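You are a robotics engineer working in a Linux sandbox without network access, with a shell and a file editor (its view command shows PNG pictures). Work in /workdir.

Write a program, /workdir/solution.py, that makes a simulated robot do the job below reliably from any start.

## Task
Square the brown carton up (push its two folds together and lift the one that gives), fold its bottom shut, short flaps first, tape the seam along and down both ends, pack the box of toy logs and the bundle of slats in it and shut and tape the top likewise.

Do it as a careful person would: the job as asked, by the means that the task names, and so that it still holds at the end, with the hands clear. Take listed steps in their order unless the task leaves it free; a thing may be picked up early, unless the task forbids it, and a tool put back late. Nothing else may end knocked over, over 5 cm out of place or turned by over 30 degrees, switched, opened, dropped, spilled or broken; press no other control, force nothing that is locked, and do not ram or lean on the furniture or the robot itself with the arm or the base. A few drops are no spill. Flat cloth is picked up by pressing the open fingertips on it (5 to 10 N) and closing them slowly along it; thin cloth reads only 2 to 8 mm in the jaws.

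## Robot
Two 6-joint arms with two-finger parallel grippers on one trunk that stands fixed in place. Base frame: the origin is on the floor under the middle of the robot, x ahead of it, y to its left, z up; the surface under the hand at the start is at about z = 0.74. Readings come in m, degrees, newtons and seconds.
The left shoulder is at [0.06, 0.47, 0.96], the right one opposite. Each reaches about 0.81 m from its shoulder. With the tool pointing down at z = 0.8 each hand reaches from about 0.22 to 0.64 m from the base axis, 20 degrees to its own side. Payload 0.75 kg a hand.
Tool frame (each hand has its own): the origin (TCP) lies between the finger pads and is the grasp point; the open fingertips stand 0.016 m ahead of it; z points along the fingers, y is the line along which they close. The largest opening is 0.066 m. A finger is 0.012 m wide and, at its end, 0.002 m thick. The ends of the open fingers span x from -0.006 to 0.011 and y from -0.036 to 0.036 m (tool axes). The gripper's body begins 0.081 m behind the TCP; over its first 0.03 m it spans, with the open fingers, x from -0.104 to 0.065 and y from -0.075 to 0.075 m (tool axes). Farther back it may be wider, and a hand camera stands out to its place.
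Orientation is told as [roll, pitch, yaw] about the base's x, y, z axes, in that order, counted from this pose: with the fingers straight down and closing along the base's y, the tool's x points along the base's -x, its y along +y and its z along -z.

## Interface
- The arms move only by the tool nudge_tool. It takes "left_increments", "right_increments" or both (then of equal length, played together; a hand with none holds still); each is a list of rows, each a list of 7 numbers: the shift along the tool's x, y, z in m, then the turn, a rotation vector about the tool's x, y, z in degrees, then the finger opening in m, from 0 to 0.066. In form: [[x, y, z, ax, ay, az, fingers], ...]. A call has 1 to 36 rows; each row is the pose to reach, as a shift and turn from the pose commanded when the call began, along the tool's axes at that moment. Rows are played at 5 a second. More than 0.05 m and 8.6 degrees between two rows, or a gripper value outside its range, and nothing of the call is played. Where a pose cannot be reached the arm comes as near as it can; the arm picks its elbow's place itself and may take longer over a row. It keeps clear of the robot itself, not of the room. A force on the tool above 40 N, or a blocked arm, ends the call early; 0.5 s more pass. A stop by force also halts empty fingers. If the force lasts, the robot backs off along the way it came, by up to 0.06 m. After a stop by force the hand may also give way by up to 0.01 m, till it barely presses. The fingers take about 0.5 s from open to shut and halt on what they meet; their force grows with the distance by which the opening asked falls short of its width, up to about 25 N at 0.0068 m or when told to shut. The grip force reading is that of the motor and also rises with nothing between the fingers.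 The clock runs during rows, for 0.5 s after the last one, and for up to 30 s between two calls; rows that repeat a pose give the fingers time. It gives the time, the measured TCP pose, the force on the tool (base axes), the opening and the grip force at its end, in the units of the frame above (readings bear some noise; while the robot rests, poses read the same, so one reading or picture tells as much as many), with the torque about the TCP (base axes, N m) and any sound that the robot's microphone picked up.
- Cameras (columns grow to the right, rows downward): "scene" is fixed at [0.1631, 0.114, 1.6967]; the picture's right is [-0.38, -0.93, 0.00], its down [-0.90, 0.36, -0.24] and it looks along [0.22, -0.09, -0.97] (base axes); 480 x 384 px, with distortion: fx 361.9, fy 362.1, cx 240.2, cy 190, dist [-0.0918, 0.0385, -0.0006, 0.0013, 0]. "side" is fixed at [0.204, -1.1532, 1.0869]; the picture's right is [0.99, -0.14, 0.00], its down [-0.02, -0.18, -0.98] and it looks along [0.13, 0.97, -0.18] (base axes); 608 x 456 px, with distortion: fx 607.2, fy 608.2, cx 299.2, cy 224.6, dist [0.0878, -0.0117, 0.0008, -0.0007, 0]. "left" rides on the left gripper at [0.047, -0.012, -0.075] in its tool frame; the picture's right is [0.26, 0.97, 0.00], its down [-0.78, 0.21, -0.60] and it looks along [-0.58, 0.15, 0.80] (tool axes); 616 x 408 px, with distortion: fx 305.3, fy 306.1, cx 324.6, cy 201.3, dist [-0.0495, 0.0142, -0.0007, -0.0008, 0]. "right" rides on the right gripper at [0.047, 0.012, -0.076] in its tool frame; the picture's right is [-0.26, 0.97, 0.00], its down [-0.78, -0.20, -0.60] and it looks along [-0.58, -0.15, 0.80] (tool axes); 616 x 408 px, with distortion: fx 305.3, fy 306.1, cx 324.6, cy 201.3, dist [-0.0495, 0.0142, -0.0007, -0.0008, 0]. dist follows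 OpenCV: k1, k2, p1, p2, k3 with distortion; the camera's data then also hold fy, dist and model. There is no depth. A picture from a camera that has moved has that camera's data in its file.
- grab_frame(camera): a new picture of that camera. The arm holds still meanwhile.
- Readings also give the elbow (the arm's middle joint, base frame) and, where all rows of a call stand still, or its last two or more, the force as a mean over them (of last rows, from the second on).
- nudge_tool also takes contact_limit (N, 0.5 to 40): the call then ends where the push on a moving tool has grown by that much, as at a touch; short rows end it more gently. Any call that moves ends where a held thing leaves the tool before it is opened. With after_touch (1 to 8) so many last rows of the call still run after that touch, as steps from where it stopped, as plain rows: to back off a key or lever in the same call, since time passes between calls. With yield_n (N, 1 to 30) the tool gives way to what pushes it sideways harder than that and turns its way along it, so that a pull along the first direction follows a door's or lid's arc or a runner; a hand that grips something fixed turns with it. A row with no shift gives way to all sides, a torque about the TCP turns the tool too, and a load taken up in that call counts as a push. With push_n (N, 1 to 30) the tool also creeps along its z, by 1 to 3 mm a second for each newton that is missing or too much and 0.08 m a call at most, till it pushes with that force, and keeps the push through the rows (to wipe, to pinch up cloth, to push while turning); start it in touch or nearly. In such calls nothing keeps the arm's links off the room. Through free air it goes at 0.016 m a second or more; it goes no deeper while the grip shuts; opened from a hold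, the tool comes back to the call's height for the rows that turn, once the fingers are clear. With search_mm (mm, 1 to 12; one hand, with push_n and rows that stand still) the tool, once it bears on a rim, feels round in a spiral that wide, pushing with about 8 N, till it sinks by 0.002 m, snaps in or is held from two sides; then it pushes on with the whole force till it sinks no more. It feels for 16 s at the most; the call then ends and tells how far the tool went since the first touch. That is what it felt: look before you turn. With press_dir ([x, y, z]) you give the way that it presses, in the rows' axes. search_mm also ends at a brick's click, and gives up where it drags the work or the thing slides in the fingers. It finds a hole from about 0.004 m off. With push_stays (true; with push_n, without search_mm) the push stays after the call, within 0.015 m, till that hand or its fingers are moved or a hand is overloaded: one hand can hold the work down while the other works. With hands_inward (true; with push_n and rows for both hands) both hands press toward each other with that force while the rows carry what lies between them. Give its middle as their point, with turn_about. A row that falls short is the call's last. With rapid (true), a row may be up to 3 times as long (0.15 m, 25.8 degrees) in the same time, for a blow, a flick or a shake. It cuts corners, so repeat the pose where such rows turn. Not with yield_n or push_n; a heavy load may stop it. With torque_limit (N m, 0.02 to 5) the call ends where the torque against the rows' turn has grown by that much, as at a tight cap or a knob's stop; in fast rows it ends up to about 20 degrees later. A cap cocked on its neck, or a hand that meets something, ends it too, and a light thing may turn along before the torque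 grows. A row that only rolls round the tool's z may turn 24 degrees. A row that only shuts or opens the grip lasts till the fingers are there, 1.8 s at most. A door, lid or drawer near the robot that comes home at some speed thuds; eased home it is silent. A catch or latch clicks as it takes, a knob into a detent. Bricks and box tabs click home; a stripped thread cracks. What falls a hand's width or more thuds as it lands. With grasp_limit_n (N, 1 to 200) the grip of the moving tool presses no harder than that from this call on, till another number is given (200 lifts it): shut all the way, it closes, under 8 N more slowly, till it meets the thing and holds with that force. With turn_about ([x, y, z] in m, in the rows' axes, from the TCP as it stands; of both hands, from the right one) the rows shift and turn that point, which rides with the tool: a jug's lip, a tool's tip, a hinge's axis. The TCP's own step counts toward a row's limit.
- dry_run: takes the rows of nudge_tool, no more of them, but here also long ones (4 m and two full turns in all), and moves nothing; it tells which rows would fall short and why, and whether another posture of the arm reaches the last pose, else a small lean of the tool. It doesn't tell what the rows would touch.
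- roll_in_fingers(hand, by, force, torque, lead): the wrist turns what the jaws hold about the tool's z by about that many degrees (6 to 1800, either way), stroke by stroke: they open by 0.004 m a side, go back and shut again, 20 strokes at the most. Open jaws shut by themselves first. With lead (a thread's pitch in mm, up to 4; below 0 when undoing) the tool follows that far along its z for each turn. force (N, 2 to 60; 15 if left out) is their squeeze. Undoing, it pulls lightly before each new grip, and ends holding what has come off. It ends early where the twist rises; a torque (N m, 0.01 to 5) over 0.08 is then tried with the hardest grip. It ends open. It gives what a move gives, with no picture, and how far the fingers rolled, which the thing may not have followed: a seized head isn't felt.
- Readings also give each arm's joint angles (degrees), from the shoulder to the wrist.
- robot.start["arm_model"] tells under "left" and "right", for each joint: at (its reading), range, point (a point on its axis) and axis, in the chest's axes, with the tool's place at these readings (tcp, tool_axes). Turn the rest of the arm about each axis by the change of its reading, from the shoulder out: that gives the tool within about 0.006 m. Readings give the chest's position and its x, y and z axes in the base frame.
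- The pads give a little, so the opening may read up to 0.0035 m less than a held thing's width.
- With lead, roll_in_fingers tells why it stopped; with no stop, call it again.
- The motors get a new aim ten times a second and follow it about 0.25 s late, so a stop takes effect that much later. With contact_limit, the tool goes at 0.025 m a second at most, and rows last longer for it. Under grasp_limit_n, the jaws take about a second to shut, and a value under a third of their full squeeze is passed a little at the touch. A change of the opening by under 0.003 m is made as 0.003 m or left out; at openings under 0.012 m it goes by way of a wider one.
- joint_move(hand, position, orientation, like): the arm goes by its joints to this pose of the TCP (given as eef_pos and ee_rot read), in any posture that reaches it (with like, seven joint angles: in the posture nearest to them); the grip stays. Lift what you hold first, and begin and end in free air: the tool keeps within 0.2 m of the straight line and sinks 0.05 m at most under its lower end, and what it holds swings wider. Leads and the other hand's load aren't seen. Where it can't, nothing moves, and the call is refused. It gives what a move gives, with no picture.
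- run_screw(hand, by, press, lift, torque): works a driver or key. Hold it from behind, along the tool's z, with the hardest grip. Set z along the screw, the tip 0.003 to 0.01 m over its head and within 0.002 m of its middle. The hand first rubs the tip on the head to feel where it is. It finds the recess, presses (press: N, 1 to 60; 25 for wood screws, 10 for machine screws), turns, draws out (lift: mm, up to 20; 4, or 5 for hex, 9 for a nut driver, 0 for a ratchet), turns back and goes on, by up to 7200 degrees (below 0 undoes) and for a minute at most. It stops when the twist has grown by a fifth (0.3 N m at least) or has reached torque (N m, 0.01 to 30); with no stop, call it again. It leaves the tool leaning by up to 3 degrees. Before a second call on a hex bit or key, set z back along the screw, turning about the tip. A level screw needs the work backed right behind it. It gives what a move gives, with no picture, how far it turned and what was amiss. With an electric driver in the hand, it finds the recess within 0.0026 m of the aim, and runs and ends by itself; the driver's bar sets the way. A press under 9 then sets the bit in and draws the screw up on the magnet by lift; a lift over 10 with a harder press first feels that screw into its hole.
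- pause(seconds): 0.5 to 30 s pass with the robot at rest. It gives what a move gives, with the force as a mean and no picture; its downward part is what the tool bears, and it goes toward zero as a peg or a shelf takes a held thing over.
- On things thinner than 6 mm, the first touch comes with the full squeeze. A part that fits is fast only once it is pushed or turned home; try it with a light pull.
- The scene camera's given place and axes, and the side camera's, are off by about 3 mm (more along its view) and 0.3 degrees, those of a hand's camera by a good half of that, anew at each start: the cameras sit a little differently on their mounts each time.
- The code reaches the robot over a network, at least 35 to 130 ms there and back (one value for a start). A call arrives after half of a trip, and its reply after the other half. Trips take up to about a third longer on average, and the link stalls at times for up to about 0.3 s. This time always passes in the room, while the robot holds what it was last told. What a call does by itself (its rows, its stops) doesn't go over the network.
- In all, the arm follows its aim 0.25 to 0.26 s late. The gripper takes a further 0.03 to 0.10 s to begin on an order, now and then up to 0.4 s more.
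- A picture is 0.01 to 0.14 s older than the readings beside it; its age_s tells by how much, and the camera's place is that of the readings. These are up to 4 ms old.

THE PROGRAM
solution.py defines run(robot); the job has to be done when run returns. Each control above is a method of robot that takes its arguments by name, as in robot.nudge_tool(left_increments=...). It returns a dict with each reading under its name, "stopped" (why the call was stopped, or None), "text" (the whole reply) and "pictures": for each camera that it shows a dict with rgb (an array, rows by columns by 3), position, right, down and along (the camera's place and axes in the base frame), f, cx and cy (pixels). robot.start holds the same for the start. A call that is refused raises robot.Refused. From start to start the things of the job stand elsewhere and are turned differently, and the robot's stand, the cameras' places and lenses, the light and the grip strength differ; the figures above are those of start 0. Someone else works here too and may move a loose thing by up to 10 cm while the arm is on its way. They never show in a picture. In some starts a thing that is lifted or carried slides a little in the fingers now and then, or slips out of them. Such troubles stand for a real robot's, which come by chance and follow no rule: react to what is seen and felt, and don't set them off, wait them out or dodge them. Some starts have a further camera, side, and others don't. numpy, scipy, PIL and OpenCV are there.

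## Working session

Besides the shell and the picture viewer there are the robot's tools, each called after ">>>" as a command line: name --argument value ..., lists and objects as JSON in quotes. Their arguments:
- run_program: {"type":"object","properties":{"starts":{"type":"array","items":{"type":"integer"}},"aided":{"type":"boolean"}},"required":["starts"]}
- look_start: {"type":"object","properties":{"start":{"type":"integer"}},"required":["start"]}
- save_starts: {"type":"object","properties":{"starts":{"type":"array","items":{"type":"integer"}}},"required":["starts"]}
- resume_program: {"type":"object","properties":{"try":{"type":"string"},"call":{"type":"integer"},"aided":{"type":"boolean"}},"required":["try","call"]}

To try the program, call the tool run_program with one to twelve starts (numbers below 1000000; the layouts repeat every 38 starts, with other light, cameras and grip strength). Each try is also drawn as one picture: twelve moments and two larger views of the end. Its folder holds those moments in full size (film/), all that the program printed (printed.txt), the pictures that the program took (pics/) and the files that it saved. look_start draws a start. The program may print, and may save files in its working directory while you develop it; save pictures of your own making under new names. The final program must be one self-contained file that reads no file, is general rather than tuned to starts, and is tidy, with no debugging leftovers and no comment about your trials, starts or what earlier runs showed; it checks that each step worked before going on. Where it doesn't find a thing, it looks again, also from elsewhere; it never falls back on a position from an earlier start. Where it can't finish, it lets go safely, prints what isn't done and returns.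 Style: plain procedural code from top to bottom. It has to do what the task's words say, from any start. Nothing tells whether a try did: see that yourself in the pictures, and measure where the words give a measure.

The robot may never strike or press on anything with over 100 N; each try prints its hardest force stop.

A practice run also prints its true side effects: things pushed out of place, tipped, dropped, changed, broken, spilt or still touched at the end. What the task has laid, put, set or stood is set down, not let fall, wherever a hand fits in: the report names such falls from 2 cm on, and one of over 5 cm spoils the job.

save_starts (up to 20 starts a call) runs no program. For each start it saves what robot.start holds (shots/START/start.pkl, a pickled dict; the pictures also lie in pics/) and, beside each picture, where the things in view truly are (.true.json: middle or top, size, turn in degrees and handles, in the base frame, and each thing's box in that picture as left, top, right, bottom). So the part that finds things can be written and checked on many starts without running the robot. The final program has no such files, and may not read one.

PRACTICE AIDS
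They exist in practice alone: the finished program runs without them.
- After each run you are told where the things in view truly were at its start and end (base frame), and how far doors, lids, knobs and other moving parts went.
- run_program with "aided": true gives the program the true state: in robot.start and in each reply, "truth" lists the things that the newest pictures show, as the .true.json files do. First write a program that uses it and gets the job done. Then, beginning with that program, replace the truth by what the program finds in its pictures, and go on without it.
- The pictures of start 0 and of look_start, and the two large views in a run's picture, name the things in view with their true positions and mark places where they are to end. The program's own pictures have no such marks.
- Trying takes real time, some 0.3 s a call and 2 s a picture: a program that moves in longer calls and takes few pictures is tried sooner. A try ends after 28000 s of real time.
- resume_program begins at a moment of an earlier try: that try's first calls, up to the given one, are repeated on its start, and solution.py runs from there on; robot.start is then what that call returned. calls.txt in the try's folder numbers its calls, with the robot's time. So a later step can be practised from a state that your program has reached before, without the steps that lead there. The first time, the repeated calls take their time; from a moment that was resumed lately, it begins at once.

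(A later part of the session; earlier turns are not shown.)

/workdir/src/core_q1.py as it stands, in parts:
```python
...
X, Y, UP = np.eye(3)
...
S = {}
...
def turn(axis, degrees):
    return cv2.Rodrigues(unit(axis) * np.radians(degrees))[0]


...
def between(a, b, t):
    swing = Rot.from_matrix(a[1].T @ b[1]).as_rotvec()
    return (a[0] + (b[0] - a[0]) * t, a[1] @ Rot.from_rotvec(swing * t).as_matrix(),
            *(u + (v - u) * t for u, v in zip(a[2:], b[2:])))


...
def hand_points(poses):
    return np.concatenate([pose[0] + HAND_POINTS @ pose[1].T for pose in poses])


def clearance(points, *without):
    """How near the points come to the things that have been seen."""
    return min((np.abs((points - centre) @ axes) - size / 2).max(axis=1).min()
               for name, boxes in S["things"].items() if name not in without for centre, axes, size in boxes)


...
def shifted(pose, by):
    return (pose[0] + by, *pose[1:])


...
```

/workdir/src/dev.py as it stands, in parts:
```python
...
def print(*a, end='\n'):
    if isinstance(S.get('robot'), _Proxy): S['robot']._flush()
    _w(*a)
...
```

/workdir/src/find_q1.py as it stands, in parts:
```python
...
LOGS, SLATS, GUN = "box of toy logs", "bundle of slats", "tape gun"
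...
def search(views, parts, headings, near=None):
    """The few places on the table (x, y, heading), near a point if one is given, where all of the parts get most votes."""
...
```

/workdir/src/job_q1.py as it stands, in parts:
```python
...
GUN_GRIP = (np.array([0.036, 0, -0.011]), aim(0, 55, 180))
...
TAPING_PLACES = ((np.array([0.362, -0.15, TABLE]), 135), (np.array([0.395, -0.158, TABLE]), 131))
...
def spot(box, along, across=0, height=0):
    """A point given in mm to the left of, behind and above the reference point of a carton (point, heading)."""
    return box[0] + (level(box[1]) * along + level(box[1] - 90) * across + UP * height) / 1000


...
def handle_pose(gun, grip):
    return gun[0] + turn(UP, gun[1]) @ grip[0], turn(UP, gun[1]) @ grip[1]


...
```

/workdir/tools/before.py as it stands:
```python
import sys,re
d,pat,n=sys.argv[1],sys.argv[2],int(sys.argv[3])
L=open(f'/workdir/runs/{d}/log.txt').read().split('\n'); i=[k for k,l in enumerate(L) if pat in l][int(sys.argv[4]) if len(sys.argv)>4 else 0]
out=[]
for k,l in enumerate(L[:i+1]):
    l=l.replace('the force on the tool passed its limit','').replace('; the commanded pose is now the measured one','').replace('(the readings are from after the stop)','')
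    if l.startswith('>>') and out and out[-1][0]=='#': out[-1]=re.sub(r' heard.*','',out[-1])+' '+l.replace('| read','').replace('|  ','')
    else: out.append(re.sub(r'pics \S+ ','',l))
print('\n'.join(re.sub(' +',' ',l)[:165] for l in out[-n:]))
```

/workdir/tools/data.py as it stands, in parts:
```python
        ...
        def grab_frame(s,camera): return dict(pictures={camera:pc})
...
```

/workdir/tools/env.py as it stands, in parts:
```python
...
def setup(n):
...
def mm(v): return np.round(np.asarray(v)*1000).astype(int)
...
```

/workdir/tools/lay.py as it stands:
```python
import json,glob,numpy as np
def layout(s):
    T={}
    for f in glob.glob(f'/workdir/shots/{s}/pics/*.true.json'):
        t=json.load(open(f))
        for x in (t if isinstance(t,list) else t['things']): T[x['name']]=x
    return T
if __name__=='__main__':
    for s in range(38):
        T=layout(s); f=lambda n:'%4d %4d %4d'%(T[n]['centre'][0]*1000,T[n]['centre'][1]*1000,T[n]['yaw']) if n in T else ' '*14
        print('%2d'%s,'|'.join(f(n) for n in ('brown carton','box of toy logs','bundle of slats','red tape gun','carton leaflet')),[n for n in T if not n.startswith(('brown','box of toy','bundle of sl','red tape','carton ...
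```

>>> run_program --starts '[69,74]' --aided true

```text
start 69: the program ran to its end; ended at 759 s after 426 calls; force stops 0; side effects: none; picture: runs/107_start69/film.png
truly, at the start (base frame, m): brown carton middle [0.437, -0.06, 0.742], turned -90.0 degrees; box of toy logs middle [0.367, 0.13, 0.761], turned 0.0 degrees; brown carton inside top [0.397, -0.06, 0.813], turned -90.0 degrees; bundle of slats middle [0.522, 0.156, 0.755], turned 6.0 degrees; brown carton back bottom flap middle [0.356, -0.2, 0.751], turned to 0.0 degrees (shut 90.0, open 0.0); brown carton back wall middle [0.437, -0.2, 0.751], turned to 178.0 degrees (shut 90.0, open 0.0); brown carton right bottom flap middle [0.36, -0.235, 0.744], turned to -0.0 degrees (shut 90.0, open 0.0); brown carton front bottom flap middle [0.356, -0.06, 0.742], turned to 0.0 degrees (shut 90.0, open 0.0); brown carton left bottom flap middle [0.36, -0.025, 0.748], turned to 0.0 degrees (shut 90.0, open 0.0); brown carton back top flap middle [0.518, -0.2, 0.751], turned to 0.0 degrees (shut 90.0, open 0.0); brown carton left wall middle [0.437, -0.025, 0.748], turned to 2.0 degrees (shut 90.0, open 0.0); brown carton front top flap middle [0.518, -0.06, 0.742], turned to 0.0 degrees (shut 90.0, open 0.0); brown carton left top flap middle [0.514, -0.025, 0.748], turned to 0.0 degrees (shut 90.0, open 0.0); red tape gun middle [0.456, -0.415, 0.769], turned 0.0 degrees; carton leaflet middle [0.741, -0.13, 0.873], turned -90.0 degrees
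truly, at the end (base frame, m): brown carton middle [0.407, -0.102, 0.787], turned -44.0 degrees; box of toy logs middle [0.368, -0.167, 0.768], turned -45.0 degrees; brown carton inside top [0.358, -0.154, 0.748], turned -44.0 degrees; bundle of slats middle [0.365, -0.166, 0.804], turned -44.0 degrees; brown carton right top flap middle [0.408, -0.201, 0.829], turned to 89.9 degrees (shut 90.0, open 0.0); red tape gun middle [0.448, -0.417, 0.769], turned -4.0 degrees; brown carton right wall middle [0.433, -0.227, 0.787], turned to 91.5 degrees (shut 90.0, open 0.0); brown carton back top flap middle [0.33, -0.177, 0.833], turned to 89.9 degrees (shut 90.0, open 0.0); brown carton front top flap middle [0.383, -0.128, 0.833], turned to 90.2 degrees (shut 90.0, open 0.0); brown carton back wall middle [0.305, -0.203, 0.787], turned to 88.5 degrees (shut 90.0, open 0.0)
truly, parts that move: brown carton back bottom flap turns from 90 (shut) to 0 (open) degrees: 0 at the start, 0 to 90.3 on the way, 90 at the end; brown carton back wall turns from 90 (shut) to 0 (open) degrees: 178 at the start, 45 to 178 on the way, 88.5 at the end; brown carton right bottom flap turns from 90 (shut) to 0 (open) degrees: -0 at the start, -0 to 114.7 on the way, 89.7 at the end; brown carton front bottom flap turns from 90 (shut) to 0 (open) degrees: 0 at the start, 0 to 90.4 on the way, 90 at the end; brown carton left bottom flap turns from 90 (shut) to 0 (open) degrees: 0 at the start, 0 to 125.5 on the way, 89.7 at the end; brown carton back top flap turns from 90 (shut) to 0 (open) degrees: 0 at the start, -39.5 to 90.4 on the way, 89.9 at the end; brown carton left wall turns from 90 (shut) to 0 (open) degrees: 2 at the start, 2 to 135 on the way, 91.5 at the end; brown carton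 front top flap turns from 90 (shut) to 0 (open) degrees: 0 at the start, -36.1 to 90.3 on the way, 90.2 at the end

start 74: the program ran to its end; ended at 968 s after 543 calls; force stops 1, the hardest at 42 N; side effects: none; picture: runs/107_start74/film.png
truly, at the start (base frame, m): brown carton middle [0.437, 0.04, 0.742], turned -90.0 degrees; box of toy logs middle [0.388, 0.241, 0.761], turned -43.0 degrees; brown carton inside top [0.397, 0.04, 0.813], turned -90.0 degrees; bundle of slats middle [0.554, 0.267, 0.755], turned -27.0 degrees; brown carton back bottom flap middle [0.356, -0.1, 0.751], turned to 0.0 degrees (shut 90.0, open 0.0); brown carton right bottom flap middle [0.36, -0.135, 0.744], turned to -0.0 degrees (shut 90.0, open 0.0); brown carton back wall middle [0.437, -0.1, 0.751], turned to 178.0 degrees (shut 90.0, open 0.0); brown carton front bottom flap middle [0.356, 0.04, 0.742], turned to 0.0 degrees (shut 90.0, open 0.0); brown carton right wall middle [0.437, -0.135, 0.744], turned to 2.0 degrees (shut 90.0, open 0.0); brown carton left bottom flap middle [0.36, 0.075, 0.748], turned to 0.0 degrees (shut 90.0, open 0.0); brown carton left wall middle [0.437, 0.075, 0.748], turned to 2.0 degrees (shut 90.0, open 0.0); brown carton back top flap middle [0.518, -0.1, 0.751], turned to 0.0 degrees (shut 90.0, open 0.0); brown carton front top flap middle [0.518, 0.04, 0.742], turned to 0.0 degrees (shut 90.0, open 0.0); brown carton left top flap middle [0.514, 0.075, 0.748], turned to 0.0 degrees (shut 90.0, open 0.0); red tape gun middle [0.456, -0.315, 0.769], turned 0.0 degrees; carton leaflet middle [0.741, -0.03, 0.873], turned -90.0 degrees
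truly, at the end (base frame, m): brown carton middle [0.408, -0.092, 0.787], turned -49.0 degrees; box of toy logs middle [0.369, -0.156, 0.768], turned -50.0 degrees; brown carton inside top [0.354, -0.139, 0.748], turned -49.0 degrees; bundle of slats middle [0.369, -0.156, 0.804], turned -49.0 degrees; brown carton right top flap middle [0.402, -0.196, 0.829], turned to 89.9 degrees (shut 90.0, open 0.0); red tape gun middle [0.452, -0.312, 0.769], turned 8.0 degrees; brown carton right wall middle [0.426, -0.222, 0.787], turned to 87.4 degrees (shut 90.0, open 0.0); brown carton back top flap middle [0.331, -0.167, 0.833], turned to 89.9 degrees (shut 90.0, open 0.0); brown carton front top flap middle [0.381, -0.115, 0.833], turned to 90.2 degrees (shut 90.0, open 0.0); brown carton back wall middle [0.304, -0.19, 0.787], turned to 92.6 degrees (shut 90.0, open 0.0)
truly, parts that move: brown carton back bottom flap turns from 90 (shut) to 0 (open) degrees: 0 at the start, 0 to 90.3 on the way, 90 at the end; brown carton right bottom flap turns from 90 (shut) to 0 (open) degrees: -0 at the start, -0 to 117.5 on the way, 89.7 at the end; brown carton back wall turns from 90 (shut) to 0 (open) degrees: 178 at the start, 45 to 178 on the way, 92.6 at the end; brown carton front bottom flap turns from 90 (shut) to 0 (open) degrees: 0 at the start, 0 to 90.4 on the way, 90 at the end; brown carton right wall turns from 90 (shut) to 0 (open) degrees: 2 at the start, 2 to 135.1 on the way, 87.4 at the end; brown carton left bottom flap turns from 90 (shut) to 0 (open) degrees: 0 at the start, 0 to 124 on the way, 89.7 at the end; brown carton left wall turns from 90 (shut) to 0 (open) degrees: 2 at the start, 2 to 135.1 on the way, 87.4 at the end; brown carton back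 top flap turns from 90 (shut) to 0 (open) degrees: 0 at the start, -37.1 to 90.4 on the way, 89.9 at the end
```

```bash
cd /workdir && python3 tools/before.py 107_start69 "-- carry" 62 0 ; echo ======; grep -n -i "trouble\|stopped" runs/107_start74/log.txt | cut -c1-220; python3 tools/before.py 107_start74 "Trouble" 32 0
```

```text
#8 t14 | l [340 179 926] e[1 -2 7] a1.2 F[0 -1 5] w65.9
#10 t18 | l [417 142 1165] e[-1 3 7] a0.9 F[-6 6 -5] w65.9
#12 t20 | l [360 270 1180] e[0 0 0] a0.2 F[1 -1 -5] w65.9
#13 t22 | r [300 -370 1040] e[2 -1 0] a0.6 F[7 -4 -1] w65.9
#15 t26 | r [343 -289 1036] e[2 -1 7] a1.3 F[1 2 4] w65.9
#17 t29 | r [340 -179 927] e[1 2 7] a1.3 F[0 3 5] w65.9
#19 t32 | r [417 -141 1165] e[-2 -3 6] a0.8 F[-9 -9 -9] w65.9
#21 t35 | r [462 -389 1149] e[0 1 0] a0.1 F[-13 -1 -10] w65.9
#22 t37 | l [358 270 1181] e[-2 0 1] a0.1 F[8 -4 6] w65.9
#23 t38 | r [461 -391 1149] e[1 -1 -1] a0.2 F[6 1 1] w65.9
cal 0.14 36 work [ 362 -150 740] [ 0.7 0.2 -0.1 -1.4 -1.2 0.6] [-0.8 0.2 -0. 1.5 -0.3 -1.6]
== square_up
 FIND carton162 [76/18/50 64/22/44 90/7/22] 1.3s -> None || rb=-0 | C[ 437 -130 746] y90 logs[367 130 761 0 0] slats[522 156 755 6 0] gun[ 456 -415 769 0 0] leaflet[
 FIND carton0 [94/0/0 94/0/0 96/0/0] 0.3s -> [440 -60] y89 w1 f[] err[3 0] -0.6 || rb=-0 | C[ 437 -130 746] y90
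 FIND logs [88/0/0 82/3/0 86/4/0] -> [372 129] y-0 err[ 5 -1] -0.4
 FIND slats [88/0/0 88/1/0 84/0/0] -> [525 155] y6 err[ 3 -1] 0.2
 FIND gun [82/1/0 78/2/0 0/1/0] -> [ 364 -429] y-0 err[2 3] -0.4
-- drag_flat
#27 t44 | l [439 -30 877] e[0 -3 1] a0.2 F[-8 10 1] w0.0
#28 t47 | r [437 -234 878] e[0 -2 2] a0.2 F[2 0 4] w0.0
 READY [1 2] 0.3
#32 t49 | l [437 -28 788] e[-2 -1 1] a0.3 F[1 -1 2] w0.0 | r [437 -232 788] e[0 0 1] a0.3 F[2 0 3] w0.0
#33 t52 | l [469 -18 769] e[-5 -4 0] a0.4 F[-12 10 11] w0.0 | r [435 -219 769] e[2 -4 0] a0.6 F[-10 -11 14] w0.0
#34 t54 | l [475 -14 874] e[1 1 -2] a0.3 F[1 -1 -5] w0.0 | r [431 -214 876] e[-1 1 -1] a0.5 F[-1 -1 -6] w0.0
== square_up
#35 t57 | l [361 269 1177] e[1 -1 -3] a0.1 F[0 -2 -5] w65.9
#36 t59 | r [461 -389 1148] e[1 1 -2] a0.2 F[-12 -1 -8] w65.9
 FIND carton162 [81/14/45 67/20/43 85/10/44] 1.2s -> None || | C[ 454 -119 746] y81
 FIND carton0 [94/0/0 94/0/0 96/0/0] 0.2s -> [467 -50] y80 w1 f[] err[2 0] -0.5 || | C[ 454 -119 746] y81
 FIND logs [89/0/0 82/3/0 84/4/0] -> [372 129] y0 err[ 5 -1] 0.4
 FIND slats [87/0/0 89/1/0 84/1/0] -> [525 155] y6 err[ 3 -1] -0.3
 FIND gun [81/1/0 76/2/0 0/1/0] -> [ 364 -430] y-0 err[2 2] -0.2
-- open_tube
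#40 t66 | l [487 74 860] e[-1 1 1] a0.3 F[-9 7 1] w54.0
#41 t69 | r [425 -310 864] e[2 -1 0] a0.3 F[2 0 4] w54.0
 READY [ 2 -1] -0.7
#45 t71 | l [486 73 771] e[-2 1 1] a0.3 F[1 -2 3] w54.0 | r [425 -309 770] e[1 -1 0] a0.2 F[2 0 3] w54.0
#46 t72 | l [485 74 764] e[-3 1 -1] a0.4 F[-5 3 3] w54.0 | r [424 -309 764] e[1 -1 0] a0.2 F[3 0 4] w54.0
#47 t72 | l [484 74 761] e[-3 2 -2] a0.7 F[-10 8 4] w54.0 | r [424 -309 762] e[1 -1 -1] a0.2 F[3 1 3] w54.0
#48 t73 | l [486 73 759] e[-2 1 -1] a0.4 F[-11 8 3] w54.0 | r [424 -309 760] e[0 -1 -1] a0.1 F[2 0 3] w54.0
#49 t74 | l [488 71 759] e[0 -1 0] a0.5 F[3 -3 2] w54.0 | r [423 -309 758] e[0 -1 0] a0.2 F[0 -1 3] w54.0
#50 t75 | l [488 71 759] e[0 -1 2] a0.5 F[-2 3 4] w53.9 | r [423 -309 756] e[-1 -1 0] a0.1 F[-1 -1 7] w54.0
#51 t75 | l [488 71 759] e[1 -1 4] a0.6 F[-8 8 7] w54.5 | r [423 -309 756] e[-1 -1 2] a0.2 F[-2 -3 10] w54.0
#52 t76 | r [423 -309 756] e[0 -1 4] a0.2 F[-9 -7 15] w54.3
 TABLE {'left': np.float64(1.2), 'right': np.float64(-1.1)}
#53 t78 | l [486 65 760] e[-1 0 1] a0.2 F[-10 8 3] w54.0 | r [422 -303 760] e[-2 -1 -2] a0.4 F[-7 -3 3] w54.0
#54 t79 | l [486 61 759] e[1 2 -1] a0.2 F[10 2 -5] w54.0 | r [427 -296 761] e[1 0 0] a0.1 F[2 -6 -2] w54.0
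#55 t81 | l [486 61 759] e[1 0 -1] a0.2 F[15 1 -2] w54.0 | r [427 -290 803] e[0 0 1] a0.1 F[4 -8 -3] w54.0
#56 t88 | l [485 35 781] e[6 11 -7] a1.2 F[14 -2 -6] w54.2 | r [442 -209 895] e[1 -2 2] a0.6 F[-9 -9 15] w53.9
#57 t90 | l [493 100 925] e[1 1 -2] a0.1 F[11 -5 -4] w65.9
#58 t96 | r [460 -114 839] e[2 -14 -12] a2.3 F[-11 -10 6] w54.2
#59 t102 | r [432 -258 893] e[-1 -1 -2] a0.3 F[10 3 -2] w54.0
#60 t103 | r [430 -271 949] e[0 1 -2] a0.1 F[0 1 -6] w54.0
== square_up
#61 t105 | l [360 269 1178] e[0 -1 -2] a0.3 F[1 -1 -3] w65.9
#62 t107 | r [460 -390 1150] e[0 0 0] a0.4 F[-12 -2 -8] w64.0
 FIND carton162 [98/0/53 97/0/47 97/0/15] 1.2s -> None || bb=0 lb=0 rb=-0 lw=78 | C[464 -53 812] y81
 FIND carton0 [95/0/0 93/1/9 92/1/5] 0.3s -> [468 -38] y80 w79 f[] err[2 0] -0.6 || bb=0 lb=0 rb=-0 lw=78 | C[464 -53 812] y81
 FIND logs [88/1/0 83/3/0 5/0/0] -> [372 129] y-1 err[ 5 -1] -0.8
 FIND slats [86/0/0 90/0/0 0/0/0] -> [526 154] y6 err[ 4 -2] -0.3
 FIND gun [81/1/0 80/2/0 0/0/0] -> [ 364 -430] y-0 err[2 2] -0.1
-- carry
======
123:#126 t220 | r [414 -331 881] e[0 0 0] a0.1 F[1 -2 2] w65.9 stopped in row 9 (right hand): the force on the tool passed its limit at 42 N (the readings are from after the stop); the commanded pose is now the measured 
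124:Trouble with the tape gun: stopped in row 9 (right hand): the force on the tool passed its limit at 42 N (the readings are from after the stop); the commanded pose is now the measured one
195:Trouble: no tape is coming off the roll
504:Trouble: the tape gun has slid in the fingers
 FIND gun [43/3/0 0/0/0 48/8/0] -> None
#95 t160 | l [420 399 1121] e[0 -1 1] a0.4 F[2 -1 6] w65.9
#96 t161 | r [381 -548 1119] e[1 2 -1] a0.3 F[9 -2 5] w65.9
 FIND gun [43/2/0 3/0/0 74/6/0] -> [ 364 -328] y1 err[2 4] 1.2
-- fold_short_flaps
#100 t165 | l [264 -50 1023] e[0 1 -2] a0.4 F[-3 11 -3] w56.0
#101 t168 | r [466 -252 1026] e[1 -1 1] a0.2 F[-12 -4 -3] w55.0
 READY [ 3 -5] -0.8
#105 t170 | l [265 -53 969] e[0 -1 0] a0.3 F[0 -2 4] w56.0 | r [465 -251 970] e[0 -1 1] a0.3 F[1 0 4] w55.0
#106 t174 | l [304 -89 901] e[1 1 -6] a0.4 F[4 -6 7] w56.0 | r [423 -213 902] e[-4 1 -5] a1.1 F[-5 1 6] w55.0
#107 t177 | l [265 -53 969] e[0 0 0] a0.1 F[4 -11 -2] w56.0 | r [465 -251 969] e[1 0 0] a0.3 F[-11 -2 -1] w55.0
-- fold_long_flaps
#108 t180 | l [347 -47 948] e[0 1 -1] a0.3 F[-4 10 -1] w65.9 | r [382 -256 948] e[0 -1 -1] a0.3 F[10 2 -1] w64.3
#109 t183 | l [344 -58 921] e[0 -1 -1] a1.8 F[-3 10 21] w64.6 | r [384 -244 921] e[-2 1 -2] a1.7 F[-7 -2 18] w64.6
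#110 t188 | l [328 -76 920] e[5 1 -6] a0.3 F[8 -11 24] w49.6 | r [401 -222 919] e[-5 5 -6] a2.0 F[-5 2 18] w50.6
#111 t191 | r [408 -241 930] e[-4 3 -1] a0.7 F[5 6 6] w64.6
#112 t193 | r [409 -243 906] e[-2 1 -4] a1.3 F[5 1 23] w65.0
#113 t196 | l [323 -58 927] e[5 1 -4] a0.3 F[-3 11 3] w64.6
#114 t198 | l [320 -59 907] e[2 1 -3] a0.3 F[-4 10 14] w64.3
#115 t205 | l [328 -98 969] e[0 0 0] a0.2 F[-5 13 -1] w64.0
#116 t207 | l [327 -103 919] e[5 3 -2] a0.9 F[-1 5 24] w64.3
#117 t210 | r [483 -311 999] e[0 0 -1] a0.2 F[-11 -1 -4] w64.0
#118 t212 | r [461 -390 1150] e[1 0 0] a0.2 F[2 1 -4] w64.0
 FIND carton162 [57/0/5 88/0/4] 1.0s -> [ 357 -150] y133 w91 f[88 89 92] err[0 5] 0.1 || bt=2 ft=1 lw=91 | C[ 357 -155 856] y133
 SHUT 0.99 120 True
-- take_gun
#121 t214 | r [460 -390 1152] e[0 0 2] a0.4 F[6 2 1] w64.0
#122 t217 | r [399 -340 939] e[1 -1 1] a0.5 F[1 0 4] w64.0
 FIND gun [76/6/0 71/3/0] -> [ 364 -328] y1 err[2 4] 1.0
#125 t218 | r [398 -341 936] e[0 -1 -2] a0.5 F[3 2 2] w64.0
#126 t220 | r [414 -331 881] e[0 0 0] a0.1 F[1 -2 2] w65.9 stopped in row 9 (right hand): at 42 N 
Trouble with the tape gun: stopped in row 9 (right hand): at 42 N 
```

```bash
cd /workdir && cat > solution.py <<'E'
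def run(robot):
    s = robot.start
    print(s["text"])
    for c in ("right", "scene", "side"):
        try:
            robot.grab_frame(camera=c)
        except robot.Refused as e:
            print(e)
E
cat > /tmp/g.py <<'E'
exec(open('/workdir/tools/env.py').read())
for n in range(38):
    T,flat=setup(n)
    g=S['places'][GUN]
    o=f"{n} gun {mm(g[0][:2])} {g[1]:.0f}"
    if g[0][1]>-0.385:
        for w in TAPING_PLACES:
          for top in (164,96):
            S['things']={'carton':[(spot(w,0,0,top/2),turn(UP,w[1]),np.array([.22,.15,top/1000]))]}
            cl=[]
            for tw in (-8,0,8,12):
                hold,above=(handle_pose((g[0],g[1]+tw+by),GUN_GRIP) for by in (0,20))
                P=[between(shifted(above,UP*.18),shifted(hold,UP*.04),t) for t in np.linspace(0,1,8)]+[shifted(hold,UP*.02),hold]
                cl.append(int(1000*clearance(hand_points(P))))
            o+=f" | {top} {cl}"
        print(o)
E
python3 /tmp/g.py
```

```text
2 gun [ 362 -382] 0 | 164 [20, 26, 32, 31] | 96 [20, 26, 32, 33] | 164 [30, 35, 34, 34] | 96 [30, 35, 34, 34]
9 gun [ 340 -362] -8 | 164 [18, 22, 27, 28] | 96 [18, 22, 27, 28] | 164 [29, 34, 38, 37] | 96 [29, 34, 38, 37]
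29 gun [ 355 -361] -2 | 164 [9, 14, 19, 19] | 96 [9, 14, 20, 21] | 164 [21, 26, 25, 26] | 96 [21, 26, 25, 26]
30 gun [ 340 -374] 2 | 164 [31, 36, 36, 36] | 96 [31, 36, 36, 36] | 164 [43, 45, 45, 46] | 96 [43, 45, 45, 46]
```

>>> resume_program --try "106_start69" --call 101 --aided true

```text
start 69: the program ran to its end; ended at 156 s after 3 calls; force stops 0; side effects: order carton right is still touched; picture: runs/108_start69/film.png
truly, at the start (base frame, m): brown carton middle [0.437, -0.06, 0.742], turned -90.0 degrees; box of toy logs middle [0.367, 0.13, 0.761], turned 0.0 degrees; brown carton inside top [0.397, -0.06, 0.813], turned -90.0 degrees; bundle of slats middle [0.522, 0.156, 0.755], turned 6.0 degrees; brown carton back bottom flap middle [0.356, -0.2, 0.751], turned to 0.0 degrees (shut 90.0, open 0.0); brown carton back wall middle [0.437, -0.2, 0.751], turned to 178.0 degrees (shut 90.0, open 0.0); brown carton right bottom flap middle [0.36, -0.235, 0.744], turned to -0.0 degrees (shut 90.0, open 0.0); brown carton front bottom flap middle [0.356, -0.06, 0.742], turned to 0.0 degrees (shut 90.0, open 0.0); brown carton left bottom flap middle [0.36, -0.025, 0.748], turned to 0.0 degrees (shut 90.0, open 0.0); brown carton back top flap middle [0.518, -0.2, 0.751], turned to 0.0 degrees (shut 90.0, open 0.0); brown carton left wall middle [0.437, -0.025, 0.748], turned to 2.0 degrees (shut 90.0, open 0.0); brown carton front top flap middle [0.518, -0.06, 0.742], turned to 0.0 degrees (shut 90.0, open 0.0); brown carton left top flap middle [0.514, -0.025, 0.748], turned to 0.0 degrees (shut 90.0, open 0.0); red tape gun middle [0.456, -0.415, 0.769], turned 0.0 degrees; carton leaflet middle [0.741, -0.13, 0.873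], turned -90.0 degrees
truly, at the end (base frame, m): brown carton middle [0.466, -0.059, 0.742], turned -99.0 degrees; box of toy logs middle [0.367, 0.13, 0.761], turned 0.0 degrees; brown carton inside top [0.427, -0.052, 0.813], turned -99.0 degrees; bundle of slats middle [0.522, 0.156, 0.755], turned 6.0 degrees; brown carton right wall middle [0.447, -0.175, 0.813], turned to 81.1 degrees (shut 90.0, open 0.0); brown carton right bottom flap middle [0.37, -0.162, 0.812], turned to -0.0 degrees (shut 90.0, open 0.0); brown carton back wall middle [0.462, -0.08, 0.884], turned to 98.9 degrees (shut 90.0, open 0.0); brown carton right top flap middle [0.523, -0.187, 0.812], turned to -0.0 degrees (shut 90.0, open 0.0); brown carton back bottom flap middle [0.382, -0.067, 0.884], turned to 0.1 degrees (shut 90.0, open 0.0); brown carton left wall middle [0.481, 0.036, 0.813], turned to 81.1 degrees (shut 90.0, open 0.0); brown carton back top flap middle [0.542, -0.093, 0.884], turned to 0.1 degrees (shut 90.0, open 0.0); brown carton left bottom flap middle [0.405, 0.048, 0.813], turned to 0.0 degrees (shut 90.0, open 0.0); brown carton left top flap middle [0.558, 0.024, 0.813], turned to 0.0 degrees (shut 90.0, open 0.0); brown carton front bottom flap middle [0.386, -0.046, 0.742], turned to 0.5 degrees (shut 90.0, open 0.0); brown carton front top flap middle [0.546, -0.072, 0.742], turned to 0.1 degrees (shut 90.0, open 0.0); red tape gun middle [0.456, -0.415, 0.769], turned 0.0 degrees
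truly, parts that move: brown carton back bottom flap turns from 90 (shut) to 0 (open) degrees: 0 at the start, 0 to 0.1 on the way, 0.1 at the end; brown carton back wall turns from 90 (shut) to 0 (open) degrees: 178 at the start, 89.9 to 178 on the way, 98.9 at the end; brown carton right bottom flap turns from 90 (shut) to 0 (open) degrees: -0 at the start, -0 to -0 on the way, -0 at the end; brown carton front bottom flap turns from 90 (shut) to 0 (open) degrees: 0 at the start, 0 to 0.5 on the way, 0.5 at the end; brown carton left bottom flap turns from 90 (shut) to 0 (open) degrees: 0 at the start, 0 to 0 on the way, 0 at the end; brown carton back top flap turns from 90 (shut) to 0 (open) degrees: 0 at the start, 0 to 0.1 on the way, 0.1 at the end; brown carton left wall turns from 90 (shut) to 0 (open) degrees: 2 at the start, 2 to 90.1 on the way, 81.1 at the end; brown carton front top flap turns from 90 (shut) to 0 (open) degrees: 0 at the start, 0 to 0.2 on the way, 0.1 at the end
time_s: 156.2
left_eef_pos: [0.4929, 0.1181, 0.9312]
left_ee_rot: [-1.3, -46.1, -99.2]
left_ft_force: [11.8, -5.9, -3.2]
left_moment: [0.05, -0.19, 0.12]
left_gripper_width: 0.0659
left_grasp_force: 0.0
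left_joint angles: [24.6, 35.6, 0.0, 73.8, 49.5, 67.0, -94.1]
left_elbow: [0.2627, 0.3771, 1.169]
right_eef_pos: [0.4377, -0.1908, 0.8947]
right_ee_rot: [0.1, -19.0, 79.6]
right_ft_force: [-6.5, -8.5, 16.2]
right_moment: [0.2, 0.3, 0.06]
right_gripper_width: 0.0561
right_grasp_force: 0.3
right_joint angles: [30.5, 19.9, 0.0, 97.4, 18.3, 51.5, -59.3]
right_elbow: [0.1961, -0.3899, 1.2219]
left joints allow a turn about the tool's z of: [80.0, -270.0]
chest position: [-0.0002, 0.0, 0.9599]
chest axes: [[1.0, 0.0, 0.0003], [0.0, 1.0, 0.0], [-0.0003, 0.0, 1.0]]
```

```bash
cd /workdir && cat > /tmp/sl.py <<'E'
import glob,re,numpy as np
for d in sorted(glob.glob('runs/09[5-9]_*')+glob.glob('runs/10[0-7]_*')):
    try: L=open(d+'/log.txt').read().split('\n')
    except: continue
    for i,l in enumerate(L):
        if l.startswith('-- open_tube'):
            j=next((k for k in range(i+1,len(L)) if L[k].startswith(('==','Trouble','--'))),None)
            if j is None or not L[j].startswith('=='): continue
            f=[x for x in L[:i] if 'FIND carton0' in x][-1]; g=next((x for x in L[j:] if 'FIND carton0' in x),None)
            p=lambda s:[float(v) for v in re.search(r'-> \[\s*(-?\d+)\s+(-?\d+)\] y(-?\d+) w(-?\d+)',s).groups()]
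            try: a,b=p(f),p(g)
            except: continue
            M=[x for x in L[i:j] if x.startswith('#')]
            r=lambda s:re.sub(r' w.*','',s.split('| r ')[1]) if '| r ' in s else '?'
            t=[x for x in L[i:j] if 'TABLE' in x]
            print(d[5:],a[:2],'w%d>%d'%(a[3],b[3]),'slid %d'%(b[1]-a[1]+45),'|',r(M[-5]),'|',r(M[-3]),re.findall(r'\((-?[\d.]+)\)',t[0]) if t else '')
E
python3 /tmp/sl.py | sed 's/  */ /g' | tail -70
```

```text
095_start0 [381.0, -28.0] w2>83 slid 1 | [392 -187 897] e[1 0 2] a0.3 F[-5 -7 16] | [394 -92 859] e[10 -12 9] a0.9 F[-7 -16 24] 
095_start5 [416.0, -73.0] w2>82 slid 30 | [417 -234 898] e[1 -2 2] a0.4 F[-7 -7 18] | [421 -138 846] e[5 -13 -4] a1.5 F[-8 -10 13] 
097_start1 [354.0, -65.0] w4>84 slid -2 | [369 -224 898] e[1 0 2] a0.2 F[-7 -7 16] | [368 -128 861] e[10 -11 10] a1.0 F[-8 -15 26] ['3.8', '0.6']
097_start10 [491.0, -60.0] w-1>84 slid 4 | [496 -218 899] e[1 1 1] a0.2 F[-11 -7 17] | [505 -129 862] e[12 -18 11] a1.3 F[-15 -16 22] ['2.1', '-2.1']
097_start11 [378.0, -83.0] w2>81 slid 21 | [364 -241 897] e[0 0 2] a0.3 F[-9 -7 15] | [376 -146 851] e[3 -12 0] a1.1 F[-10 -13 18] ['-0.4', '-1.3']
097_start12 [477.0, -5.0] w2>84 slid 13 | [479 -165 900] e[3 -1 4] a0.6 F[-9 -8 17] | [488 -72 854] e[11 -15 3] a1.2 F[-11 -15 16] ['5.4', '2.6']
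097_start15 [385.0, -10.0] w2>82 slid 27 | [433 -162 901] e[0 0 2] a0.2 F[-8 -8 14] | [412 -73 850] e[12 -14 -1] a1.7 F[-7 -12 14] ['2.6', '2.7']
097_start18 [431.0, -62.0] w0>79 slid 42 | [392 -216 899] e[1 0 2] a0.2 F[-8 -7 16] | [419 -123 843] e[1 -11 -8] a1.9 F[-10 -11 10] ['2.1', '0.8']
097_start2 [436.0, -11.0] w0>85 slid 4 | [435 -171 897] e[-1 0 2] a0.6 F[-8 -8 17] | [446 -76 860] e[10 -13 9] a0.9 F[-12 -17 20] ['-1.1', '-1.3']
097_start3 [434.0, -61.0] w1>84 slid 26 | [433 -221 898] e[0 -1 1] a0.3 F[-9 -7 15] | [440 -127 849] e[6 -14 -2] a1.6 F[-10 -12 15] ['0.8', '1.3']
097_start32 [486.0, -81.0] w1>84 slid 0 | [480 -241 900] e[1 -1 1] a0.3 F[-10 -7 14] | [494 -150 863] e[10 -17 12] a1.2 F[-14 -16 23] ['4.0', '2.7']
097_start6 [364.0, -30.0] w1>82 slid 2 | [384 -189 896] e[0 -1 2] a0.7 F[-6 -8 16] | [381 -94 859] e[10 -12 8] a1.0 F[-8 -16 23] ['-0.6', '-1.8']
097_start8 [394.0, -15.0] w0>84 slid 7 | [392 -172 899] e[0 2 2] a0.4 F[-8 -8 17] | [402 -77 860] e[8 -10 9] a0.7 F[-9 -15 22] ['-0.1', '0.9']
099_start0 [381.0, -28.0] w1>81 slid 20 | [392 -187 897] e[1 0 2] a0.6 F[-6 -8 16] | [391 -93 850] e[7 -13 -1] a1.5 F[-7 -12 16] ['1.0', '-1.2']
099_start13 [422.0, -64.0] w1>83 slid 1 | [456 -223 897] e[2 -2 2] a0.6 F[-9 -8 17] | [445 -130 859] e[12 -15 8] a1.8 F[-11 -15 22] ['-0.2', '0.9']
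099_start14 [430.0, -53.0] w0>84 slid 5 | [433 -213 898] e[1 -1 2] a0.1 F[-8 -6 15] | [440 -119 861] e[10 -14 10] a1.2 F[-12 -17 23] ['1.4', '0.1']
099_start16 [401.0, -128.0] w2>83 slid 3 | [398 -287 898] e[1 0 3] a0.4 F[-9 -7 17] | [408 -191 860] e[8 -10 9] a1.5 F[-10 -13 25] ['2.1', '-0.0']
099_start17 [365.0, -88.0] w0>31 slid 49 | [417 -241 897] e[1 -3 1] a0.7 F[-2 -4 5] | [385 -149 838] e[3 -13 -13] a1.9 F[-7 -7 1] ['-0.4', '-1.5']
099_start17 [363.0, -84.0] w31>84 slid 15 | [412 -230 897] e[1 -4 1] a0.8 F[-3 -7 9] | [390 -138 860] e[13 -14 9] a1.3 F[-7 -16 25] 
099_start20 [450.0, -58.0] w2>84 slid -3 | [408 -213 899] e[1 -1 1] a0.5 F[-9 -8 16] | [441 -117 862] e[6 -9 11] a0.8 F[-14 -16 24] ['3.2', '2.2']
099_start32 [454.0, -113.0] w2>84 slid 20 | [460 -272 899] e[1 0 3] a0.2 F[-8 -6 18] | [463 -179 852] e[8 -14 1] a1.4 F[-10 -11 16] ['3.5', '1.5']
099_start4 [450.0, -61.0] w1>83 slid 3 | [411 -216 897] e[1 0 1] a0.2 F[-8 -8 15] | [443 -121 860] e[6 -9 9] a0.7 F[-12 -14 22] ['-0.0', '-0.9']
099_start5 [414.0, -83.0] w2>82 slid 33 | [412 -244 898] e[0 -1 0] a0.3 F[-8 -6 14] | [419 -147 846] e[5 -12 -5] a1.7 F[-8 -10 11] ['2.3', '0.7']
099_start7 [448.0, -108.0] w0>84 slid 1 | [452 -269 900] e[2 -2 1] a0.2 F[-9 -7 17] | [458 -175 863] e[10 -16 12] a1.2 F[-13 -15 24] ['2.5', '0.8']
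099_start9 [472.0, -84.0] w2>84 slid 2 | [503 -242 899] e[2 -2 0] a0.2 F[-6 -7 15] | [496 -152 862] e[15 -17 11] a1.8 F[-11 -14 22] ['6.1', '1.3']
102_start21 [407.0, -92.0] w2>83 slid 3 | [348 -240 899] e[0 0 2] a0.4 F[-8 -7 16] | [390 -147 863] e[3 -8 12] a0.8 F[-12 -15 28] ['2.7', '2.6']
102_start22 [388.0, -138.0] w1>82 slid 2 | [393 -299 898] e[2 -1 3] a0.6 F[-8 -6 19] | [397 -200 860] e[8 -10 9] a1.3 F[-7 -14 26] ['1.6', '0.7']
102_start23 [459.0, -4.0] w-1>85 slid 3 | [471 -163 896] e[1 0 3] a0.4 F[-10 -8 17] | [475 -72 859] e[12 -16 8] a1.1 F[-14 -18 20] ['-1.2', '-1.8']
102_start24 [458.0, -50.0] w2>84 slid 3 | [433 -207 902] e[0 0 2] a0.3 F[-11 -7 16] | [458 -111 865] e[9 -10 14] a1.2 F[-13 -15 24] ['5.2', '4.6']
102_start25 [450.0, -75.0] w1>83 slid 0 | [416 -231 899] e[1 -1 1] a0.3 F[-10 -8 15] | [446 -135 862] e[7 -10 11] a0.6 F[-13 -16 24] ['3.2', '1.6']
102_start26 [446.0, -64.0] w2>84 slid 0 | [419 -221 898] e[0 0 2] a0.3 F[-7 -8 16] | [445 -126 861] e[8 -11 10] a1.0 F[-10 -15 22] ['1.5', '0.9']
102_start27 [370.0, -78.0] w2>84 slid 2 | [363 -236 897] e[0 2 3] a0.6 F[-8 -6 18] | [374 -141 859] e[6 -11 8] a0.7 F[-9 -15 24] ['-0.4', '-1.3']
102_start28 [385.0, -85.0] w0>83 slid 3 | [381 -243 899] e[1 1 4] a0.7 F[-9 -7 19] | [391 -147 861] e[8 -10 10] a1.2 F[-10 -15 27] ['-0.5', '0.7']
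102_start29 [413.0, 15.0] w0>84 slid 4 | [459 -139 897] e[2 -1 4] a0.6 F[-10 -10 17] | [443 -50 859] e[15 -16 8] a1.6 F[-10 -17 19] ['-1.2', '-1.6']
102_start30 [443.0, -3.0] w1>84 slid 4 | [406 -157 898] e[0 1 3] a0.5 F[-8 -8 16] | [437 -62 861] e[6 -9 10] a0.5 F[-12 -16 22] ['0.1', '-0.1']
102_start31 [465.0, -46.0] w2>82 slid 2 | [441 -205 894] e[0 -2 2] a0.7 F[-10 -10 18] | [461 -108 857] e[3 -11 6] a0.6 F[-14 -14 20] ['0.8', '-1.6']
102_start33 [420.0, -92.0] w1>84 slid 1 | [363 -241 897] e[0 0 3] a0.5 F[-8 -7 16] | [404 -148 861] e[2 -8 10] a0.4 F[-12 -14 24] ['0.8', '-0.1']
103_start24 [458.0, -50.0] w2>84 slid 3 | [434 -208 901] e[0 0 2] a0.3 F[-11 -7 16] | [458 -112 865] e[8 -11 14] a1.2 F[-14 -15 24] ['4.6', '4.5']
103_start25 [450.0, -74.0] w1>83 slid 0 | [414 -232 899] e[0 -2 1] a0.2 F[-8 -8 15] | [446 -136 862] e[7 -11 12] a1.1 F[-13 -17 24] ['3.3', '1.0']
103_start34 [456.0, -72.0] w2>81 slid 28 | [454 -231 900] e[1 -1 3] a0.5 F[-7 -7 17] | [461 -138 849] e[6 -15 -2] a1.3 F[-9 -12 16] ['4.5', '2.6']
103_start35 [427.0, -102.0] w1>82 slid 3 | [403 -260 896] e[2 -2 3] a0.7 F[-7 -7 16] | [424 -164 859] e[6 -12 8] a0.8 F[-11 -14 22] ['1.4', '-0.8']
103_start36 [386.0, -1.0] w0>80 slid 40 | [388 -160 896] e[1 0 3] a0.6 F[-6 -7 18] | [393 -65 844] e[6 -13 -7] a1.6 F[-8 -12 11] ['-1.5', '-2.1']
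103_start37 [367.0, -100.0] w3>84 slid 2 | [340 -257 899] e[1 -1 3] a0.6 F[-8 -8 18] | [363 -159 862] e[5 -8 11] a1.0 F[-11 -16 29] ['1.8', '2.2']
103_start47 [419.0, -39.0] w1>86 slid 0 | [392 -196 898] e[2 -1 2] a0.7 F[-7 -7 16] | [416 -97 861] e[7 -8 10] a0.6 F[-9 -13 24] ['2.2', '1.4']
103_start48 [480.0, -46.0] w-1>84 slid 1 | [452 -202 899] e[0 0 2] a0.3 F[-11 -8 16] | [479 -110 862] e[8 -13 11] a0.8 F[-14 -17 23] ['2.5', '-3.6']
103_start51 [400.0, -87.0] w1>83 slid 2 | [439 -245 897] e[2 -3 2] a0.9 F[-9 -6 18] | [424 -152 859] e[12 -15 8] a1.5 F[-8 -16 24] ['0.8', '-0.4']
103_start57 [443.0, -78.0] w-1>80 slid 20 | [457 -239 894] e[1 -2 2] a0.7 F[-7 -8 18] | [453 -146 848] e[7 -16 -2] a1.6 F[-9 -13 15] ['-1.4', '-2.8']
103_start58 [473.0, -22.0] w1>84 slid 1 | [425 -174 898] e[0 -1 1] a0.2 F[-10 -10 15] | [462 -80 862] e[5 -9 11] a0.7 F[-13 -17 22] ['2.5', '-1.6']
103_start70 [404.0, -107.0] w4>85 slid -1 | [413 -267 899] e[1 0 3] a0.5 F[-9 -6 18] | [417 -172 862] e[10 -13 11] a1.3 F[-9 -13 27] ['3.5', '1.6']
104_start38 [400.0, -31.0] w1>84 slid 0 | [377 -190 896] e[2 -2 2] a0.4 F[-4 -6 15] | [397 -91 859] e[6 -9 8] a0.7 F[-9 -15 23] ['0.3', '-0.7']
104_start39 [369.0, -89.0] w3>81 slid 29 | [385 -248 898] e[2 0 3] a0.5 F[-5 -7 17] | [379 -153 847] e[6 -12 -4] a1.2 F[-6 -12 15] ['4.4', '0.7']
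104_start40 [450.0, -16.0] w1>82 slid 53 | [423 -174 896] e[0 -1 3] a0.5 F[-9 -9 17] | [444 -80 842] e[3 -13 -9] a2.0 F[-10 -12 9] ['-0.7', '-1.1']
104_start41 [447.0, -64.0] w1>84 slid 2 | [422 -223 896] e[0 -1 2] a0.6 F[-8 -8 16] | [446 -127 859] e[7 -12 8] a1.0 F[-12 -16 22] ['0.5', '-0.0']
104_start42 [453.0, -80.0] w1>83 slid 3 | [421 -237 898] e[1 -1 2] a0.5 F[-9 -7 16] | [449 -141 861] e[7 -10 10] a0.8 F[-12 -14 23] ['0.2', '1.0']
104_start43 [416.0, -73.0] w2>83 slid 0 | [418 -233 898] e[1 -1 3] a0.2 F[-7 -8 17] | [426 -137 861] e[9 -12 10] a1.0 F[-10 -14 24] ['2.2', '0.5']
104_start44 [367.0, -29.0] w1>82 slid 26 | [387 -187 895] e[1 0 3] a0.7 F[-5 -8 19] | [380 -94 849] e[7 -13 -2] a1.5 F[-8 -13 16] ['-0.9', '-2.4']
104_start45 [432.0, -106.0] w1>83 slid 5 | [438 -267 899] e[2 -1 3] a0.4 F[-9 -6 19] | [443 -173 862] e[9 -15 11] a1.1 F[-12 -15 24] ['1.3', '-0.4']
104_start46 [393.0, -14.0] w0>86 slid 0 | [391 -173 899] e[0 1 3] a0.9 F[-7 -8 16] | [401 -77 861] e[8 -11 10] a1.0 F[-10 -16 22] ['0.3', '0.6']
104_start49 [378.0, -83.0] w1>84 slid 5 | [365 -242 896] e[0 -1 3] a0.6 F[-6 -8 17] | [380 -145 859] e[6 -11 8] a0.7 F[-11 -18 25] ['-0.5', '-1.2']
104_start50 [453.0, -69.0] w2>84 slid -1 | [430 -227 899] e[2 0 3] a0.6 F[-8 -7 16] | [453 -132 862] e[8 -12 11] a1.1 F[-12 -14 23] ['3.9', '1.0']
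104_start52 [439.0, -79.0] w1>81 slid 6 | [410 -236 897] e[0 0 3] a0.5 F[-7 -7 18] | [436 -141 859] e[6 -11 8] a0.7 F[-13 -15 23] ['-1.2', '-1.2']
107_start69 [467.0, -50.0] w1>79 slid 57 | [442 -209 895] e[1 -2 2] a0.6 F[-9 -9 15] | [460 -114 839] e[2 -14 -12] a2.3 F[-11 -10 6] ['1.2', '-1.1']
107_start74 [384.0, -1.0] w0>84 slid 4 | [386 -160 895] e[1 0 3] a0.6 F[-5 -8 17] | [393 -63 857] e[9 -11 7] a0.9 F[-8 -14 20] ['-1.5', '-2.4']
```

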